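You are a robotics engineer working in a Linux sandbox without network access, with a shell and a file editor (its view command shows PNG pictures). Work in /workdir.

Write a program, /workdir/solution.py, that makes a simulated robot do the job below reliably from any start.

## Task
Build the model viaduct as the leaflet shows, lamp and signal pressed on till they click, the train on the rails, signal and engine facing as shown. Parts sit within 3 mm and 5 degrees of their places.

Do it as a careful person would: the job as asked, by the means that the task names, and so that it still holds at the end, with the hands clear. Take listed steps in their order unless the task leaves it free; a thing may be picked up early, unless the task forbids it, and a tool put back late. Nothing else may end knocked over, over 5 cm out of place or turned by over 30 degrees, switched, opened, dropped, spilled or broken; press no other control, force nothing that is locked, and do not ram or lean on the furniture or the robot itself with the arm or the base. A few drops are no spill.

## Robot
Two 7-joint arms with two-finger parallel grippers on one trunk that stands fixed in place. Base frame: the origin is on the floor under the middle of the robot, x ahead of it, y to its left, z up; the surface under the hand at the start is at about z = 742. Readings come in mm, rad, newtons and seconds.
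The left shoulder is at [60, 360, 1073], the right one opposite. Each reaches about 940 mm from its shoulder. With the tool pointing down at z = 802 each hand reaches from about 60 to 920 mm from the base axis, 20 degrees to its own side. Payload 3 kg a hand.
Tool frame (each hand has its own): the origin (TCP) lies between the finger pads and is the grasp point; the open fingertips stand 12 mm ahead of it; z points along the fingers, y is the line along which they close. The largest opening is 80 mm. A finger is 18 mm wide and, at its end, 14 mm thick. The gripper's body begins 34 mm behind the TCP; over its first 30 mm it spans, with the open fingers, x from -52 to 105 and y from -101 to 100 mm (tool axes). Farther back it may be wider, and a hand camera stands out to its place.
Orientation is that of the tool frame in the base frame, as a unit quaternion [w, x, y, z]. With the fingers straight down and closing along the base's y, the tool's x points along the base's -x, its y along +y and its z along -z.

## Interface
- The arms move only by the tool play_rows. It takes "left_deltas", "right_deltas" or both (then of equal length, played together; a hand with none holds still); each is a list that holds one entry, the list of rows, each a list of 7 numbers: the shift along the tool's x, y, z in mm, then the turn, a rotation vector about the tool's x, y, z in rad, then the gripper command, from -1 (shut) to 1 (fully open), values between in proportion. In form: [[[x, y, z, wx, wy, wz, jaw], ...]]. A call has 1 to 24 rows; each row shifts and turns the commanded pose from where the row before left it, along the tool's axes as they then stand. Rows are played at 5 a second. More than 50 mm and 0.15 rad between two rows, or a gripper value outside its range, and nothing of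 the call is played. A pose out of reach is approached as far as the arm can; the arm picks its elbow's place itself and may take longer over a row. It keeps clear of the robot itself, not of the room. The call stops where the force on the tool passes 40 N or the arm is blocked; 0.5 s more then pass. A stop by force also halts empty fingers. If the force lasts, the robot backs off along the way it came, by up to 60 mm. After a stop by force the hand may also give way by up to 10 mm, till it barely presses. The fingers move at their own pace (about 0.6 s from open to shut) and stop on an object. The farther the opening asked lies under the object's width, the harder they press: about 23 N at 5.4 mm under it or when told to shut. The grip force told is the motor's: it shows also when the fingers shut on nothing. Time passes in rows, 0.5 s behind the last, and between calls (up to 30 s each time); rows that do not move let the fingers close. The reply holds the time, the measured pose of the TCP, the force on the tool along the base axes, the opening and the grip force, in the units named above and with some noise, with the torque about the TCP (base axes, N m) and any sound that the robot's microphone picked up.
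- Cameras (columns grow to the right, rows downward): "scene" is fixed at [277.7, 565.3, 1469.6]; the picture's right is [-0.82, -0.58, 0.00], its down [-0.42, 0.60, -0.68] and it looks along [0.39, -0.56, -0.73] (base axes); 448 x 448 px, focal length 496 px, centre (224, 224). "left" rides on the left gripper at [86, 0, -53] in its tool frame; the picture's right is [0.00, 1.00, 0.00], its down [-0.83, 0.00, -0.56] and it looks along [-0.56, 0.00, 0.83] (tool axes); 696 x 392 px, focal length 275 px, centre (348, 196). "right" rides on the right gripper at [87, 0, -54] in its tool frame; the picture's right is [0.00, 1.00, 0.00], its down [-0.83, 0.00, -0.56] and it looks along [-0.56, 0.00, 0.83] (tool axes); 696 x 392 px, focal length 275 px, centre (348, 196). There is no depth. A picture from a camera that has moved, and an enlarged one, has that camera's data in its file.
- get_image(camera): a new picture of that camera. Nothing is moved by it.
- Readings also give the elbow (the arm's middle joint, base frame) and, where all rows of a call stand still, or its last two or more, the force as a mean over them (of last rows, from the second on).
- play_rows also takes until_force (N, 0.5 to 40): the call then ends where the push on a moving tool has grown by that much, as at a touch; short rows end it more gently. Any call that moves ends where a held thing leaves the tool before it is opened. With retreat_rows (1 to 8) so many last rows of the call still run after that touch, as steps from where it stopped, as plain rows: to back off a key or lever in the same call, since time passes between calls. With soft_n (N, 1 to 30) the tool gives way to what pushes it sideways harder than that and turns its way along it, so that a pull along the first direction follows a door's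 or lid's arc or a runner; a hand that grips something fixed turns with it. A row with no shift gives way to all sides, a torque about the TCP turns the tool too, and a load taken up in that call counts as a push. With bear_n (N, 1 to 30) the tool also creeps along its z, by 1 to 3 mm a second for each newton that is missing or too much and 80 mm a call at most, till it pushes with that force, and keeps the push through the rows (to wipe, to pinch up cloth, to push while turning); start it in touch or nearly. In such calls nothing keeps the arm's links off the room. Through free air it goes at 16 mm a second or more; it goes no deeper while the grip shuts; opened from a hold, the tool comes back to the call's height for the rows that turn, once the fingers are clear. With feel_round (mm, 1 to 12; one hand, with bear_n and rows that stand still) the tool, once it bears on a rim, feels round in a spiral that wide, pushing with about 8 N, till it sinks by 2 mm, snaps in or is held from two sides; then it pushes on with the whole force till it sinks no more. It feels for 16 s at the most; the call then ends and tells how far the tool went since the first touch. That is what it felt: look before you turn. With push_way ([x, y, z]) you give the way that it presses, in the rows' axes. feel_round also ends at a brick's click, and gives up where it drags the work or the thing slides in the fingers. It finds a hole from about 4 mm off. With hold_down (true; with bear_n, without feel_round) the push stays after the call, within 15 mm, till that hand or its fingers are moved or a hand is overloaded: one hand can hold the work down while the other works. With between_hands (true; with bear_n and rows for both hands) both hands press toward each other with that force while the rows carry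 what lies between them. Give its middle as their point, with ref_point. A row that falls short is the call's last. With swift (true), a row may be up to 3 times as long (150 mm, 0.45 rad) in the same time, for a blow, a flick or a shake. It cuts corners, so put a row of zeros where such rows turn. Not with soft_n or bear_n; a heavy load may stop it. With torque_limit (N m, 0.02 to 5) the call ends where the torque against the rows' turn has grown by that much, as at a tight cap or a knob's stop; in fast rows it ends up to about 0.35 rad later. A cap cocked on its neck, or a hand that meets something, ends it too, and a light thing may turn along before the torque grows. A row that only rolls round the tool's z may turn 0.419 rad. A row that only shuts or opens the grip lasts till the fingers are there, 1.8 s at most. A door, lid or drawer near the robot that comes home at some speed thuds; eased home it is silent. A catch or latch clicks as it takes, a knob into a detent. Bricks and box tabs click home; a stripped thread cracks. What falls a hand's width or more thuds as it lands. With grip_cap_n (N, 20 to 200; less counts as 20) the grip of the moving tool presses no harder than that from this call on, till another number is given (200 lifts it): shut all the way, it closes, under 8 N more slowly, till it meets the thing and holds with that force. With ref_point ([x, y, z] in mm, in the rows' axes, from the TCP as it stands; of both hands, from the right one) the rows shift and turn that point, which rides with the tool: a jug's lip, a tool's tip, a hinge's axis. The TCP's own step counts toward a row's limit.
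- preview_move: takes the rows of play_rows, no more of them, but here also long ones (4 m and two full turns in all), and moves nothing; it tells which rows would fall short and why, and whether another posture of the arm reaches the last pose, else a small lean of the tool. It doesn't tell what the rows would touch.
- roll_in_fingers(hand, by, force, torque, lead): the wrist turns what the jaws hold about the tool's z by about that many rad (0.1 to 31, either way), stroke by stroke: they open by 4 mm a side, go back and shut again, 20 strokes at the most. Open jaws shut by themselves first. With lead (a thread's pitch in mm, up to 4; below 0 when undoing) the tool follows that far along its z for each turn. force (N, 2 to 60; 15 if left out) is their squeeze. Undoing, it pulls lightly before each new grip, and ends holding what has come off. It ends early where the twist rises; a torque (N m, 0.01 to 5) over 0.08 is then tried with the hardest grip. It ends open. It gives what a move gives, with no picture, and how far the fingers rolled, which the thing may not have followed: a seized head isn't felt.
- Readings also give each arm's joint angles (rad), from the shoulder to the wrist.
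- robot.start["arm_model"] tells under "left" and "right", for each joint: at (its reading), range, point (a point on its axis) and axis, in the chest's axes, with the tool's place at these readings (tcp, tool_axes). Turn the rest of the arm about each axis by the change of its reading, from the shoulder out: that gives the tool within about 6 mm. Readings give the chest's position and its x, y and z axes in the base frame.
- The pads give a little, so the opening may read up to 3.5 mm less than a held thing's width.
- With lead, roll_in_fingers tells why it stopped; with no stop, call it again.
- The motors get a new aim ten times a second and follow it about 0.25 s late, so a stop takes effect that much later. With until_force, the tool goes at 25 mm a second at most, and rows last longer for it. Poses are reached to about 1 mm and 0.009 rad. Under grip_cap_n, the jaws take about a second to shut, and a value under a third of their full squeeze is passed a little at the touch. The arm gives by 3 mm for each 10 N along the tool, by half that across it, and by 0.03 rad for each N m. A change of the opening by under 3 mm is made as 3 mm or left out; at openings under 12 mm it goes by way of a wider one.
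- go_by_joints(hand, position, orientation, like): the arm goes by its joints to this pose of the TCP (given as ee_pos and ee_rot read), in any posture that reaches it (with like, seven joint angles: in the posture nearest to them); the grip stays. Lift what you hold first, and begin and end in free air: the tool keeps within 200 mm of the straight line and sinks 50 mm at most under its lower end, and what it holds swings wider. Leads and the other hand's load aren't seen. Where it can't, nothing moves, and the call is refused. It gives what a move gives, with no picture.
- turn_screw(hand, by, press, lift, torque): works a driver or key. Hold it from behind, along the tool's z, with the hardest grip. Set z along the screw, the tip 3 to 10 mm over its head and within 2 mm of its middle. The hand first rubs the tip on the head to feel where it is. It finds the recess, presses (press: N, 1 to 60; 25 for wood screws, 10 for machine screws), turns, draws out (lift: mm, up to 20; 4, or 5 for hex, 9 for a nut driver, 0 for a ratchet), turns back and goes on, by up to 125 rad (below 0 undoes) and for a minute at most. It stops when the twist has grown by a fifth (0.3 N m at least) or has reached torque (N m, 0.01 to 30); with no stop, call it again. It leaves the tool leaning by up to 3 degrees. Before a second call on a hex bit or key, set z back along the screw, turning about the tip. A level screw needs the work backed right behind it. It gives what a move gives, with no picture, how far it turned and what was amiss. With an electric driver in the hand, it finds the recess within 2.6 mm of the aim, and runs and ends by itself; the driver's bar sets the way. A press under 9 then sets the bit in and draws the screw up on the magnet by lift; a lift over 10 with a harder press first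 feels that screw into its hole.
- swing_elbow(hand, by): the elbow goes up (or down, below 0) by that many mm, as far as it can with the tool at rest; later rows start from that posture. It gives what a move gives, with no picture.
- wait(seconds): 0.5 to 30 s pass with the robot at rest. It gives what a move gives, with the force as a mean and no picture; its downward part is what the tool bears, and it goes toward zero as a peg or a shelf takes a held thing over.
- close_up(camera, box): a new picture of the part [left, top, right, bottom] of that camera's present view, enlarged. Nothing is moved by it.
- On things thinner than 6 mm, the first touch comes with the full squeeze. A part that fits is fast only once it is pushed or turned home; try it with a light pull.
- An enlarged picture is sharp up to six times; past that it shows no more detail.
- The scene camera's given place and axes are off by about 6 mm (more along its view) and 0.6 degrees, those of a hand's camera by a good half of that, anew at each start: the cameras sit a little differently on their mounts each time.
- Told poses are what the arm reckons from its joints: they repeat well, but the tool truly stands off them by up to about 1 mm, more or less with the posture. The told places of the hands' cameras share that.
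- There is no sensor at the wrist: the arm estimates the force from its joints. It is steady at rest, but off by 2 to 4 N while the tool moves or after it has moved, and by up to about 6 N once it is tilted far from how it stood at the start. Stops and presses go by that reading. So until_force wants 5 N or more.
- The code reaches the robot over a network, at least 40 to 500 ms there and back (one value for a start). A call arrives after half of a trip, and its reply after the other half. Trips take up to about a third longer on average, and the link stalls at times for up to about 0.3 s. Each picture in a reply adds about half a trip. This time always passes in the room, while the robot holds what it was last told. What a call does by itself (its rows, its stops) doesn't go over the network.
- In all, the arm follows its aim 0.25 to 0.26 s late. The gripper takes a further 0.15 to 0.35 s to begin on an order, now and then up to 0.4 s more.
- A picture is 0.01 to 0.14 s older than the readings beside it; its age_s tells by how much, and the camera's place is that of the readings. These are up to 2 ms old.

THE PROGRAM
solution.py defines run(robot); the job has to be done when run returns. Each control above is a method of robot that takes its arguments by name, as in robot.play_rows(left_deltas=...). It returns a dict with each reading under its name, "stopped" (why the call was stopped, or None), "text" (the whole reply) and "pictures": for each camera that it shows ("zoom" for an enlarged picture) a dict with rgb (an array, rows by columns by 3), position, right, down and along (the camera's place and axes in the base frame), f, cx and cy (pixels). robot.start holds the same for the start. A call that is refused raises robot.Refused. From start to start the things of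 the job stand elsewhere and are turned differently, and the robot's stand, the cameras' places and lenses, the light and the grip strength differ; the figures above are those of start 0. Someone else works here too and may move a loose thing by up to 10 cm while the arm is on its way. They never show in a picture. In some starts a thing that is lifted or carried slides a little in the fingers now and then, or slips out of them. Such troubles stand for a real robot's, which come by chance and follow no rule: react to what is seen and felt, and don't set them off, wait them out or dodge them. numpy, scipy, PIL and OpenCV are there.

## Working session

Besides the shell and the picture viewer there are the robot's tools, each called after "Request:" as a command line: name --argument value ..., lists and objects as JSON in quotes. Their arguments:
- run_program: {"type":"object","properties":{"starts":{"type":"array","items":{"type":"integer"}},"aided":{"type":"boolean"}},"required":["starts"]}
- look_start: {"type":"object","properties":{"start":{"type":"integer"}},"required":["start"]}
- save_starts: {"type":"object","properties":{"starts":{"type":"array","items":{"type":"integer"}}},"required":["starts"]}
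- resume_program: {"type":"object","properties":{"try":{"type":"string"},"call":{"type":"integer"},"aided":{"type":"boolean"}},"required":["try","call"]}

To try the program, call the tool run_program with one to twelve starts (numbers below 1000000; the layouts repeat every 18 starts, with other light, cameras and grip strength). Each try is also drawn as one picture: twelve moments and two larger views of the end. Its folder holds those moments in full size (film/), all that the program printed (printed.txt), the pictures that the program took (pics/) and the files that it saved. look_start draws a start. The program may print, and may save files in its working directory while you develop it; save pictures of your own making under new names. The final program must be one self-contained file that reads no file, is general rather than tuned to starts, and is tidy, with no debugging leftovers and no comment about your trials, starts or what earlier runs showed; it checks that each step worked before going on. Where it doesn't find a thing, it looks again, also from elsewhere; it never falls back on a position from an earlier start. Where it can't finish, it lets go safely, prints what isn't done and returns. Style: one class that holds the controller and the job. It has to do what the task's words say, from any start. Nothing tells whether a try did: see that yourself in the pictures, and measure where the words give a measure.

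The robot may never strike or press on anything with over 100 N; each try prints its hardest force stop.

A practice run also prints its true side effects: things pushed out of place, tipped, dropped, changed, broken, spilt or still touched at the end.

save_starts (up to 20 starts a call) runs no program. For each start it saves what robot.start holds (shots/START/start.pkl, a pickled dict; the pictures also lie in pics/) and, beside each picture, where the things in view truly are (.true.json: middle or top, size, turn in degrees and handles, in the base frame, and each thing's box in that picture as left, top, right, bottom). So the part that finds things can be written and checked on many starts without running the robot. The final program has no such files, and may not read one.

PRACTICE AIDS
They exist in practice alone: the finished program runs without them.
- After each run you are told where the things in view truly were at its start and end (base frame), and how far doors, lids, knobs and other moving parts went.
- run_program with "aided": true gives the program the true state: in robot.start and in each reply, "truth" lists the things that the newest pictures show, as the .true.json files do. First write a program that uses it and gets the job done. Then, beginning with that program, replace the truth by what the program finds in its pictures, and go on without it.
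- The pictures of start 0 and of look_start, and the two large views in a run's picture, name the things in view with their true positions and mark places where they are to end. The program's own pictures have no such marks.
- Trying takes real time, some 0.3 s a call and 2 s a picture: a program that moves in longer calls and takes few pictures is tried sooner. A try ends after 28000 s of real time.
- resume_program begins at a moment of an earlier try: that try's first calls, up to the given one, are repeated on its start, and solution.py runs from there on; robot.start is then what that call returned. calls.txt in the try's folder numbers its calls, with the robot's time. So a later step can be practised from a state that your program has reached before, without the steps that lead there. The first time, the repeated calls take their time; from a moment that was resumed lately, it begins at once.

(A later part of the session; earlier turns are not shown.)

```bash
cd /workdir && ls && wc -l src/*.py && cat ed.py build.py debug.py
```

```text
build.py
cal.pkl
d1.py
d10.py
d11.py
d12.py
d2.py
d3.py
d4.py
d5.py
d6.py
d7.py
d8.py
d9.py
debug.py
dev.py
dims.py
ed.py
lg.sh
lib0.py
mkset.py
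mkset2.py
o1.txt
o2.txt
pics
runs
sheet.py
shots
showfit.py
sm.sh
solution.py
src
src_013
start0
t_col.py
t_col2.py
t_det.py
t_far.py
t_ik.py
t_leaf.py
t_plan.py
t_score.py
t_score2.py
t_score3.py
t_why.py
tab.py
v
zoomfit.py
    84 src/00_head.py
   190 src/10_solids.py
   168 src/20_kit.py
   151 src/30_fit.py
   324 src/35_find.py
    55 src/40_arm.py
   198 src/50_grasp.py
   738 src/60_job.py
  1908 total
import re
def sub(f,a,b,n=1):
    s=open(f).read(); assert s.count(a)>=1,(f,a); s=s.replace(a,b) if n==0 else s.replace(a,b,n); open(f,'w').write(s)
def redef(f,name,new):
    """replace a top-level function or a method by name"""
    s=open(f).read(); m=re.search(r'^( *)def '+name+r'\(',s,re.M); assert m,name; ind=m.group(1)
    e=re.compile(r'\n\n+(?= {0,%d}[^ \n])'%len(ind)).search(s,m.end()); end=e.start() if e else len(s)
    open(f,'w').write(s[:m.start()]+new.strip('\n')+(s[end:] if e else '\n'))
H,S,K,T,F,A,G,J=('src/'+n+'.py' for n in ('00_head','10_solids','20_kit','30_fit','35_find','40_arm','50_grasp','60_job'))
import glob,sys,re
parts=[open(f).read().rstrip('\n') for f in sorted(glob.glob('/workdir/src/*.py'))]
s='\n\n\n'.join(parts)+'\n'
if 'final' in sys.argv: s=''.join(l for l in s.splitlines(True) if not l.rstrip().endswith('#D'))
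else: s+='\n\n'+open('/workdir/debug.py').read()
if 'resume' in sys.argv:
    import pickle,zlib,base64
    R=pickle.load(open(glob.glob(f'/workdir/runs/{sys.argv[2]}*/rec.pkl')[0],'rb')); r=[r for r in R if r['what']=='state' and r['call']<=int(sys.argv[3])][-1]
    s=s.replace('_STATE = None',f"_STATE = ({r['call']}, {base64.b64encode(zlib.compress(r['blob']))!r})"); print('resume at call',r['call'])
compile(s,'solution.py','exec'); open('/workdir/solution.py','w').write(s); print(len(s.splitlines()),'lines')
# ---- dev only
import pickle, time, traceback
_LOG = open('log.txt', 'w', buffering=1); _REC = []; _T0 = time.time(); _N = [0, 0]
np.set_printoptions(legacy='1.25', suppress=True, precision=1, linewidth=200)
def _f(x):
    if isinstance(x, np.ndarray) and x.shape == (4, 4):
        return f'<{x[0,3]:.1f},{x[1,3]:.1f},{x[2,3]:.1f} yaw{np.degrees(np.arctan2(x[1,0],x[0,0])):.1f} tilt{np.degrees(np.arccos(np.clip(x[2,2],-1,1))):.1f}>'
    if isinstance(x, (float, np.floating)): return f'{x:.2f}'
    return str(x)
def note(*a): print(f'[{time.time()-_T0:.0f}s c{_N[1]}]', *map(_f, a), file=_LOG)
def note_play(self, hand, rows, options):
    r = self.reading; t = self.tool(hand); extra = [l for l in r['text'].split('\n') if l.strip() and 'joints allow' not in l and not l.startswith(('left_', 'right_', 'time', 'chest', 'truth'))]
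    note(' play', hand[0], len(rows), options or '', f"t={r['time']:.0f}", t[:3, 3], 'err', t[:3, 3] - self.aim[hand][:3, 3], angle_between(t, self.aim[hand]), 'F', r[hand + '_force'], 'gap', self.gap(hand), (r['stopped'] or '')[:70], ' | '.join(l for l in extra if l not in (r['stopped'] or ''))[:300])
def note_view(self, hand, view, picture, gap):
    view.number = _N[0]; _N[0] += 1
    _REC.append(dict(what='view', n=view.number, call=_N[1], hand=hand, jpg=cv2.imencode('.png', picture['rgb'])[1], f=view.f, cx=picture['cx'], cy=picture['cy'], view=view, tool=view.tool, gap=gap, truth=_TRUTH[0]))
def note_fit(what, view, form, frame, sure, prior):
    name = getattr(form, 'name', 'asm'); d = apply(frame, form.centre) - apply(prior, form.centre)
    note(what, f'v{view.number}', name, float(sure), frame, 'd', d, np.degrees(rotation_between(prior, frame)))
    _REC.append(dict(what=what, n=view.number, name=name, members=[(m.name, p) for m, p in form.members], frame=frame, prior=prior, sure=sure, blockers=[(b.name, p) for b, p in view.blockers[1:]]))
def note_world(self):
    note('world', self.mat, [p.kind.name for p in self.parts if p.frame is None])
    _REC.append(dict(what='world', mat=self.mat, fixtures=self.fixtures, base=self.base.frame, parts=[(p.kind.name, p.frame) for p in self.parts]))
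def note_plan(p):
    t = p.part.frame @ p.grasp.frame; e = p.end @ p.grasp.frame
    lean = lambda t: round(float(np.degrees(np.arccos(np.clip(-t[2, 2], -1, 1)))))
    note('PLAN', p.part.kind.name, p.hand, 'cost', p.cost, 'w', p.grasp.width, 'lean', lean(t), lean(e), 'from', p.part.frame, 'to', 'slot' if p.twin is not None else p.end)
def note_state(self):
    start = {k: v for k, v in self.robot.start.items() if k not in ('pictures', 'truth')}
    start['pictures'] = {c: {**p, 'rgb': p['rgb'].shape} for c, p in self.robot.start['pictures'].items()}
    st = {k: getattr(self, k) for k in ('aim', 'opening', 'mount', 'mount_error', 'parked', 'mat', 'fixtures')}
    st.update(start=start, base=self.base.frame, parts=[(p.frame, p.slot and p.slot.number, p.last_seen, p.early_moves, p.pressed) for p in self.parts], reading={k: v for k, v in self.reading.items() if k not in ('pictures', 'truth')})
    _REC.append(dict(what='state', call=_N[1], blob=pickle.dumps(st))); note('state')
def _restore(robot):
    import base64, zlib
    st = pickle.loads(zlib.decompress(base64.b64decode(_STATE[1]))); _N[1] = _STATE[0]
    robot.start = st.pop('start')
    for p in robot.start['pictures'].values(): p['rgb'] = np.zeros(p['rgb'], np.uint8)
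    self = ViaductBuilder(robot); self.base.frame = st.pop('base')
    for p, (frame, slot, seen, early, *more) in zip(self.parts, st.pop('parts')):
        p.frame, p.last_seen, p.early_moves = frame, seen, early; p.pressed = bool(more and more[0])
        if slot is not None: p.slot = self.slots[slot]; p.slot.part = p
    vars(self).update(st); self.survey = lambda: None
    self.run()
_STATE = None
_TRUTH = [None]
class _Robot:
    def __init__(s, r): s._r = r; s.start = r.start; s.Refused = r.Refused
    def __getattr__(s, name):
        def call(**k):
            _N[1] += 1; out = getattr(s._r, name)(**k); _TRUTH[0] = out.get('truth'); return out
        return call
_run = run
def run(robot):
    try: (_restore if _STATE else _run)(_Robot(robot))
    except Exception:
        note(traceback.format_exc()); print('CRASH', traceback.format_exc()[-300:])
    finally:
        for r in _REC:
            if 'view' in r: r['camera'] = r.pop('view').camera
        pickle.dump(_REC, open('rec.pkl', 'wb'))
```

```bash
cd /workdir && cat src/00_head.py src/10_solids.py src/20_kit.py
```

```text
"""Builds the model viaduct: finds the parts with the hand cameras and puts them in, step by step."""
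from collections import Counter
from functools import cache, partial
from itertools import combinations, islice, product
from types import SimpleNamespace

import cv2
import numpy as np
from scipy import ndimage
from scipy.optimize import least_squares
from scipy.spatial import ConvexHull, cKDTree
from scipy.spatial.transform import Rotation

TABLE_Z = 742.0
X, Y, Z = np.eye(3)
ELBOW_UP = np.array([0.0, 0.2, 0.0, 1.9, 0.0, 1.0, 0.0])
STRETCHED_ELBOW = 0.47


# ---------------------------------------------------------------- poses (4 x 4, mm)

def pose(position=(0, 0, 0), rotation=None):
    out = np.eye(4)
    out[:3, 3] = position
    if rotation is not None:
        out[:3, :3] = rotation
    return out


def turn(axis, degrees):
    return Rotation.from_rotvec(np.asarray(axis, float) * np.radians(degrees)).as_matrix()


def inverse(frame):
    return pose(-frame[:3, :3].T @ frame[:3, 3], frame[:3, :3].T)


def apply(frame, points):
    return np.asarray(points, float) @ frame[:3, :3].T + frame[:3, 3]


def shifted(frame, shift):
    return pose(frame[:3, 3] + shift, frame[:3, :3])


def twisted(frame, twist, about):
    """The frame turned by the rotation vector twist[3:] about a point, then shifted by twist[:3]."""
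    rotation = Rotation.from_rotvec(twist[3:]).as_matrix()
    return pose(about + twist[:3] - rotation @ about, rotation) @ frame


def rotation_between(a, b):
    """Rotation vector that takes frame a's axes to frame b's."""
    return Rotation.from_matrix(b[:3, :3] @ a[:3, :3].T).as_rotvec()


def twist_between(a, b):
    """Shift and rotation vector that take frame a to frame b."""
    return np.r_[b[:3, 3] - a[:3, 3], rotation_between(a, b)]


def angle_between(a, b):
    return np.degrees(np.linalg.norm(rotation_between(a, b)))


def unit(vectors):
    return vectors / np.maximum(np.linalg.norm(vectors, axis=-1, keepdims=True), 1e-9)


def upright_like(frame, other):
    """The frame turned about its own z to head the way the other does."""
    x = other[:3, 0] @ frame[:3, :3]
    return frame @ pose(rotation=turn(Z, np.degrees(np.arctan2(x[1], x[0]))))


def nearest_on_way(poses, frame):
    """The pose on the way through the poses that is nearest to the frame."""
    weight = np.repeat([1.0, 30.0], 3)
    candidates = []
    for a, b in zip(poses, poses[1:]):
        row, done = twist_between(a, b) * weight, twist_between(a, frame) * weight
        part = row * np.clip(row @ done / max(row @ row, 1e-9), 0, 1)
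        candidates.append((np.linalg.norm(done - part), twisted(a, part / weight, a[:3, 3])))
    return min(candidates, key=lambda item: item[0])[1]
# ---------------------------------------------------------------- shapes made of convex solids

def solid(points, paint, top=None):
    """Convex hull of the points; 'top' is the paint of the faces that look up."""
    points = np.array(points, float)
    planes = []
    for plane in ConvexHull(points).equations:
        if not any(np.allclose(plane, other, atol=1e-4) for other in planes):
            planes.append(plane)
    planes = np.array(planes)
    on_plane = np.abs(points @ planes[:, :3].T + planes[:, 3]) < 1e-3
    edges = []
    for f, g in combinations(range(len(planes)), 2):
        shared = np.flatnonzero(on_plane[:, f] & on_plane[:, g])
        if len(shared) == 2:
            edges.append((*shared, f, g))
    paints = [top if top and plane[2] > 0.6 else paint for plane in planes]
    return SimpleNamespace(points=points, planes=planes, edges=edges, on_plane=on_plane, paints=paints)


def box(xs, ys, zs, paint, top=None):
    return solid(list(product(xs, ys, zs)), paint, top)


def block(length, width, zs, paint, top=None, at=(0, 0), chamfer=(0, 0)):
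    """Upright box about a centre, with its lower and upper edges chamfered."""
    levels = [(zs[0] + chamfer[0], 0), (zs[1] - chamfer[1], 0)]
    levels += [(z, cut) for z, cut in zip(zs, chamfer) if cut]
    return solid([(at[0] + a * (length / 2 - cut), at[1] + b * (width / 2 - cut), z)
                  for z, cut in levels for a in (-1, 1) for b in (-1, 1)], paint, top)


def lathe(profile, paint, at=(0, 0), sides=8, along_x=False):
    """Body turned from (radius, height) pairs about an upright axis, or about one along x at (y, z)."""
    angles = (np.arange(sides) + 0.5) * 2 * np.pi / sides
    points = np.array([(at[0] + r * np.cos(a), at[1] + r * np.sin(a), h) for r, h in profile for a in angles])
    return solid(points[:, [2, 0, 1]] if along_x else points, paint)


def plate(xs, ys, zs, pockets, paint, top=None):
    """Slab with rectangular holes (x, y, length, width) through it, as a list of boxes."""
    cuts = sorted({*xs, *(x + s * length / 2 for x, _, length, _ in pockets for s in (-1, 1))})
    boxes = []
    for x0, x1 in zip(cuts, cuts[1:]):
        stops = sorted([*ys] + [y + s * width / 2 for x, y, length, width in pockets for s in (-1, 1)
                                if abs((x0 + x1) / 2 - x) < length / 2])
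        boxes += [box((x0, x1), span, zs, paint, top) for span in zip(stops[::2], stops[1::2])
                  if span[1] - span[0] > 0.01]
    return boxes


def stack_planes(solids):
    planes = np.zeros((len(solids), max(len(s.planes) for s in solids), 4))
    planes[..., 3] = -1e6
    for row, s in zip(planes, solids):
        row[:len(s.planes)] = s.planes
    return planes


def clearance(planes, points):
    """Distance of each point from each solid: below zero inside, somewhat too small near corners."""
    flat = planes.reshape(-1, 4)
    return (points @ flat[:, :3].T + flat[:, 3]).reshape(len(points), *planes.shape[:2]).max(2)


def hidden(planes, points, eye, skin=0.25):
    """Which points have a solid between them and the eye."""
    flat = planes.reshape(-1, 4)
    size = (len(points), *planes.shape[:2])
    ray = unit(eye - points)
    height = ((points + skin * ray) @ flat[:, :3].T + flat[:, 3] + 0.02).reshape(size)
    slope = (ray @ flat[:, :3].T).reshape(size)
    crossing = -height / np.where(np.abs(slope) < 1e-9, 1e-9, slope)
    enter = np.where(slope <= -1e-9, crossing, 0).max(2).clip(0)
    leave = np.where(slope > -1e-9, crossing, np.inf).min(2)
    return (enter < np.minimum(leave, np.linalg.norm(eye - points, axis=1)[:, None])).any(1)


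def edge_samples(solids, planes, spacing):
    """Short pieces of the edges that show: middle, half length as a vector, both face normals, crispness."""
    def occupant(points):
        inside = clearance(planes, points) < 0
        return np.where(inside.any(1), inside.argmax(1), -1)

    rows, source = [], []
    for number, s in enumerate(solids):
        for i, j, f, g in s.edges:
            a, b = s.points[i], s.points[j]
            count = max(1, round(np.linalg.norm(b - a) / spacing))
            share = (np.arange(count) + 0.5) / count
            middles = a + np.outer(share, b - a)
            normals = s.planes[[f, g], :3]
            buried, seamless, repainted = np.ones(count, bool), np.zeros(count, bool), np.zeros(count, bool)
            for face, normal, other in ((f, *normals), (g, *normals[::-1])):
                onward = 0.2 * unit(other - normal * (other @ normal))
                covered = occupant(middles - onward + 0.05 * normal) >= 0
                buried &= covered
                beyond = occupant(middles + onward - 0.05 * normal)
                flush = (beyond >= 0) & (occupant(middles + onward + 0.05 * normal) < 0) & ~covered
                for k in np.flatnonzero(flush):
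                    neighbour = solids[beyond[k]]
                    same = neighbour.paints[np.argmax(neighbour.planes[:, :3] @ normal)] == s.paints[face]
                    seamless[k] |= same or beyond[k] < number
                    repainted[k] |= not same
            crisp = 1.0 if s.paints[f] != s.paints[g] else 0.5 * (normals[0] @ normals[1] < 0.5)
            for k in np.flatnonzero(~buried & ~seamless):
                rows.append([*middles[k], *(b - a) * 0.42 / count, *normals.ravel(), max(crisp, repainted[k])])
                source.append((number, i, j, share[k]))
    rows = np.array(rows)
    return SimpleNamespace(points=rows[:, :3], half=rows[:, 3:6], normals=rows[:, 6:12].reshape(-1, 2, 3),
                           crisp=rows[:, 12], source=source)


def face_samples(solids, planes, spacing):
    """Evenly strewn points of the outer surface, with normal and paint."""
    random = np.random.default_rng(0)
    points, normals, paints = [], [], []
    for s in solids:
        for f, plane in enumerate(s.planes):
            corners = s.points[s.on_plane[:, f]]
            u = unit(corners[1] - corners[0])
            axes = np.array([u, np.cross(plane[:3], u)])
            flat = (corners - corners[0]) @ axes.T
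            grid = np.array(list(product(*(np.arange(low + spacing * random.random(), high, spacing)
                                           for low, high in zip(flat.min(0), flat.max(0)))))).reshape(-1, 2)
            spots = corners[0] + grid @ axes
            spots = spots[(spots @ s.planes[:, :3].T + s.planes[:, 3]).max(1) < 1e-3]
            spots = spots[clearance(planes, spots + 0.1 * plane[:3]).min(1) > 0]
            points += list(spots)
            normals += [plane[:3]] * len(spots)
            paints += [s.paints[f]] * len(spots)
    return SimpleNamespace(points=np.array(points), normals=np.array(normals), paints=np.array(paints))


def body(solids):
    """Just enough of a shape to block a view or bump into things."""
    corners = np.vstack([s.points for s in solids])
    low, high = corners.min(0), corners.max(0)
    return SimpleNamespace(solids=solids, planes=stack_planes(solids), corners=corners, low=low, high=high,
                           centre=(low + high) / 2, radius=np.linalg.norm(high - low) / 2)


def shape(solids, spacing):
    """A body with samples of its edges and faces, so that it can be fitted to pictures."""
    form = body(solids)
    form.edges = edge_samples(solids, form.planes, spacing)
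    form.faces = face_samples(solids, form.planes, spacing * 0.8)
    form.skin = np.vstack([form.corners, form.edges.points, form.faces.points[::2]])
    form.members = [(form, pose())]
    return form


def assembly(members):
    """Several (shape, pose) pairs as one shape, good for fitting its edges."""
    def gathered(field, moved):
        return np.concatenate([moved(frame, getattr(form.edges, field)) for form, frame in members])

    def turned(frame, vectors):
        return vectors @ frame[:3, :3].T

    edges = SimpleNamespace(points=gathered('points', apply), half=gathered('half', turned),
                            normals=gathered('normals', turned), crisp=gathered('crisp', lambda _, crisp: crisp))
    low, high = edges.points.min(0), edges.points.max(0)
    return SimpleNamespace(edges=edges, members=members, centre=(low + high) / 2, radius=np.linalg.norm(high - low) / 2)


def gap_between(form, frame, cloud, limit):
    """The least distance, up to the limit, from a shape to a cloud of points."""
    local = (cloud - frame[:3, 3]) @ frame[:3, :3]
    for axis in (2, 0, 1):
        local = local[(local[:, axis] > form.low[axis] - limit) & (local[:, axis] < form.high[axis] + limit)]
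    return min(limit, clearance(form.planes, local).min()) if len(local) else limit


def height_over_table(form, frames):
    """The height of a shape's lowest corner, for one pose or an array of them."""
    return (frames[..., 2, :3] @ form.corners.T).min(-1) + frames[..., 2, 3] - TABLE_Z


def farthest_apart(form, a, b):
    """How far any corner of a shape lies apart in two poses."""
    return np.linalg.norm(apply(a, form.corners) - apply(b, form.corners), axis=1).max()


def sits_at(kind, frame, goal):
    """Whether a part sits well within the job's bounds of a pose, or of one that looks the same."""
    if kind.name == 'lamp':
        goal = upright_like(goal, frame)
    near = np.linalg.norm(apply(frame, kind.centre) - apply(goal, kind.centre)) < 2.5
    return near and min(angle_between(frame, goal @ twin) for twin in kind.symmetry) < 4
# ---------------------------------------------------------------- the kit
# Each part's origin is the middle of its underside; x runs along the viaduct and z up.

def base_solids():
    solids = [block(270, 120, (0, 7), 'black'), box((-18, 18), (-60, 60), (7, 8.2), 'water')]
    for side in (-1, 1):
        xs = sorted((18 * side, 135 * side))
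        pockets = [(35 * side, 0, 24.8, 40.8), (107 * side, 0, 28.8, 40.8)] + [(-70, -44, 30.8, 20.8)] * (side < 0)
        solids.append(box(xs, (-60, 60), (7, 10), 'earth', 'cream'))
        solids += plate(xs, (-60, 60), (10, 16), pockets, 'earth', 'grass')
    return solids


def pier_solids():
    return [block(24, 40, (0, 4.8), 'stone', chamfer=(1.2, 0)), block(19.8, 35.8, (4.8, 50), 'brick'),
            block(28, 44, (50, 54), 'stone', 'cream'), *plate((-14, 14), (-22, 22), (54, 59), [(0, 0, 20.8, 36.8)], 'stone')]


def abutment_solids():
    return [block(28, 40, (0, 4.6), 'stone', chamfer=(1.2, 0)), block(23.8, 35.8, (4.6, 50), 'brick'),
            box((-16, 14), (-22, 22), (50, 54), 'stone', 'cream'),
            *plate((-16, 14), (-22, 22), (54, 59), [(-6.9, 0, 11, 36.8)], 'stone'),
            block(13, 35.9, (59, 90), 'brick', at=(5.45, 0)), block(13, 35.9, (90, 94), 'stone', at=(5.45, 0), chamfer=(0, 1.2))]


def hut_solids():
    roof = [(x, y, z) for x in (-15.4, 15.4) for y, z in ((-10.8, 22.2), (10.8, 22.2), (0, 31.1))]
    return [block(30, 20, (0, 6), 'earth', chamfer=(1, 0)), block(29.6, 19.9, (6, 22.2), 'wall'),
            block(5.4, 20.1, (6, 19), 'door'), solid(roof, 'wall', 'slate')]


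def arch_solids():
    solids = [*plate((-34.55, 34.55), (-18, 18), (34.1, 40), [(0, 0, 17.6, 17.6)], 'red')]
    vault = [(25 * np.cos(a), 5 + 25 * np.sin(a)) for a in np.radians(np.linspace(0, 180, 9))]
    for (x0, z0), (x1, z1) in zip(vault, vault[1:]):
        solids.append(solid([(x, y, z) for y in (-17.9, 17.9) for x, low in ((x0, z0), (x1, z1)) for z in (low, 34.1)], 'brick'))
    for side in (-1, 1):
        solids.append(block(9.5, 36, (0, 4.9), 'stone', at=(29.75 * side, 0), chamfer=(1.2, 0)))
        solids.append(block(9.5, 35.8, (4.9, 34.1), 'brick', at=(29.75 * side, 0)))
    return solids


def deck_solids():
    pockets = [(0, 0, 200.8, 25), (0, 21.5, 170.8, 8.6), (0, -21.5, 170.8, 8.6)]
    return [*(block(16, 16, (0, 5), 'stone', at=(x, 0), chamfer=(1.2, 0)) for x in (-70, 0, 70)),
            block(242, 58.2, (5, 11), 'stone', 'cream'), *plate((-121, 121), (-29.1, 29.1), (11, 15), pockets, 'stone'),
            *(lathe([(2.5, 15), (2.5, 20.3), (1.4, 22)], 'brass', (x, 21.5), 12) for x in (-103, 103))]


def track_solids():
    return [block(200, 24.2, (0, 9), 'ballast', chamfer=(1.2, 0)),
            *(block(200, 2.1, (9, 11.5), 'black', 'steel', at=(0, y)) for y in (-8.1, 8.1))]


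def parapet_solids():
    return [block(170, 7.9, (0, 16.4), 'brick', chamfer=(1, 0)), block(170, 8.2, (16.4, 18.4), 'stone')]


def post_foot(paint):
    return [solid(lathe([(7.5, 0), (7.5, 8)], paint).points @ turn(Z, 22.5), paint), lathe([(7.5, 8), (7.5, 13), (2.9, 16)], paint)]


def lamp_solids():
    return [*post_foot('dark green'), lathe([(2.45, 16), (2, 38)], 'dark green'),
            lathe([(2.6, 38), (4.7, 45)], 'glass'), lathe([(5.2, 45), (0.8, 49)], 'dark green')]


def signal_solids():
    return [*post_foot('white'), lathe([(2.45, 16), (2, 51.5)], 'white'), lathe([(2.6, 51.5), (0.3, 55.5)], 'black'),
            *(box(xs, (-3.2, -2), (43.6, 48.2), paint) for xs, paint in (((-15, -12), 'scarlet'), ((-12, -9.6), 'white'), ((-9.6, 2.6), 'scarlet')))]


def wheels(xs):
    return [solid([(x + 6 * np.cos(a), y + side, 6 + 6 * np.sin(a)) for a in np.radians(range(0, 360, 30)) for side in (-1.2, 1.2)], 'black')
            for x in xs for y in (-7.5, 7.5)]


def wagon_solids():
    return [block(43, 23.6, (9, 12), 'black'), block(43.4, 23.6, (12, 25), 'yellow', 'load'), *wheels((-11, 11)),
            *(block(1, 21.5, (7, 11.9), 'scarlet', at=(x, 0)) for x in (-21.6, 21.6))]


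def engine_solids():
    roof = [(x, side * y, z) for x in (-26, -9) for side in (-1, 1) for y, z in ((12.5, 36), (6.5, 39))]
    return [block(52, 24.2, (11, 14), 'black'), box((-25, -10), (-12.3, 12.3), (14, 36), 'green'), solid(roof, 'black'),
            box((-10, 14.2), (-12, 12), (14, 24.6), 'green'), lathe([(7.45, -10), (7.45, 18.2)], 'green', (0, 23.2), 12, True),
            lathe([(7.45, 18.2), (7.45, 24.5)], 'black', (0, 23.2), 12, True),
            lathe([(3.8, 29), (3.8, 33.2), (1.9, 35.2)], 'brass', (4.1, 0)), lathe([(2.2, 29), (2.9, 39)], 'black', (21.4, 0)),
            *(block(1, 22, (8.8, 13.9), 'scarlet', at=(x, 0)) for x in (-26.5, 26.5)), *wheels((-13, 13))]


def resting_poses(form, symmetry):
    """The ways a shape can lie on a flat top, each as a pose with the shape's centre over the origin."""
    hulls = [ConvexHull(s.points) for s in form.solids]
    mass_centre = np.average([h.points.mean(0) for h in hulls], axis=0, weights=[h.volume for h in hulls])
    facets = ConvexHull(form.corners).equations
    heights = -(facets[:, :3] @ mass_centre + facets[:, 3])
    downs = []
    for down in (-Z, X, -X, Y, -Y, Z):
        for _ in range(20):
            down = facets[np.argmax(facets[:, :3] @ down / heights), :3]
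        sole = form.corners[form.corners @ down > (form.corners @ down).max() - 0.3]
        steady = np.ptp(sole, axis=0).max() > 0.25 * np.ptp(form.corners @ down)
        if steady and all(down @ twin[:3, :3] @ other < 0.95 for other in downs for twin in symmetry):
            downs.append(down)
    poses = []
    for down in downs:
        rotation = Rotation.align_vectors([-Z], [down])[0].as_matrix()
        middle = rotation @ form.centre
        poses.append(pose((-middle[0], -middle[1], -(form.corners @ rotation[2]).min()), rotation))
    return poses


def make_kind(name, solids, fold=1, spacing=4.0):
    """A kind of part: its shape, the turns about z that leave it looking the same, and its ways to lie."""
    kind = shape(solids, spacing)
    kind.name = name
    kind.symmetry = [pose(rotation=turn(Z, 360 * i / fold)) for i in range(fold)]
    kind.rests = resting_poses(kind, kind.symmetry)
    return kind


def make_kit():
    kinds = [make_kind('base', base_solids(), spacing=5),
             make_kind('abutment', abutment_solids()), make_kind('pier', pier_solids(), 2),
             make_kind('hut', hut_solids(), 2, 3), make_kind('arch', arch_solids(), 2),
             make_kind('deck', deck_solids()), make_kind('track', track_solids(), 2),
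             make_kind('parapet', parapet_solids(), 2), make_kind('lamp', lamp_solids(), 8, 2.5),
             make_kind('signal', signal_solids(), spacing=2.5), make_kind('wagon', wagon_solids(), 2, 3),
             make_kind('engine', engine_solids(), spacing=3)]
    return {kind.name: kind for kind in kinds}


# The leaflet's steps in their order: the part, its place on the base, and its turn about z there.
STEPS = [('abutment', (-107, 0, 10), 180), ('abutment', (107, 0, 10), 0), ('pier', (-35, 0, 10), 0), ('pier', (35, 0, 10), 0),
         ('hut', (-70, -44, 10), 0), ('arch', (-70, 0, 64), 0), ('arch', (70, 0, 64), 0), ('arch', (0, 0, 64), 0),
         ('deck', (0, 0, 99), 0), ('track', (0, 0, 110), 0), ('parapet', (0, 21.5, 110), 0), ('parapet', (0, -21.5, 110), 0),
         ('lamp', (-103, 21.5, 114), 0), ('signal', (103, 21.5, 114), 0), ('wagon', (-36, 0, 120), 0), ('engine', (36, 0, 120), 0)]
POSTS = ('lamp', 'signal')


# ---------------------------------------------------------------- the hand, in the tool frame

def finger_solids(gap, grown=0.0):
    """Pad, slanting shank and root of both fingers."""
    sections = [(9, [(12, 0, 14.5), (-8, 0, 15.5)]), (10, [(-6, 8, 14.5), (-23, 17, 26.5)]),
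                (10.5, [(-23, 10.5, 26.5), (-36, 10.5, 26.5)])]
    return [solid([(a * (half + grown), side * (gap / 2 + y), z + grown * (z > 0)) for a in (-1, 1)
                   for z, inner, outer in levels for y in (inner - grown, outer + grown)], 'black')
            for side in (-1, 1) for half, levels in sections]


def hand_body_solids():
    """Palm, the box on its back, the camera on its stalk, and the wrist."""
    camera = [(75, -66), (92, -48), (113, -62), (97, -84), (30, -98), (30, -85)]
    return [solid([(a * x, b * y, z) for x, y, z in ((20, 101, -34), (32, 104, -102)) for a in (-1, 1) for b in (-1, 1)], 'white'),
            box((-52, -20), (-17, 17), (-84, -44), 'black'),
            solid([(x, y, z) for x, z in camera for y in (-16, 16)], 'black'),
            lathe([(52, -270), (50, -100)], 'white'), box((0, 80), (-80, 80), (-160, -110), 'white')]


@cache
def fingers(gap, grown=0.0):
    return body(finger_solids(gap, grown))


HAND_BODY = body(hand_body_solids())
LENS = np.array([86.0, 0.0, -53.0])
```

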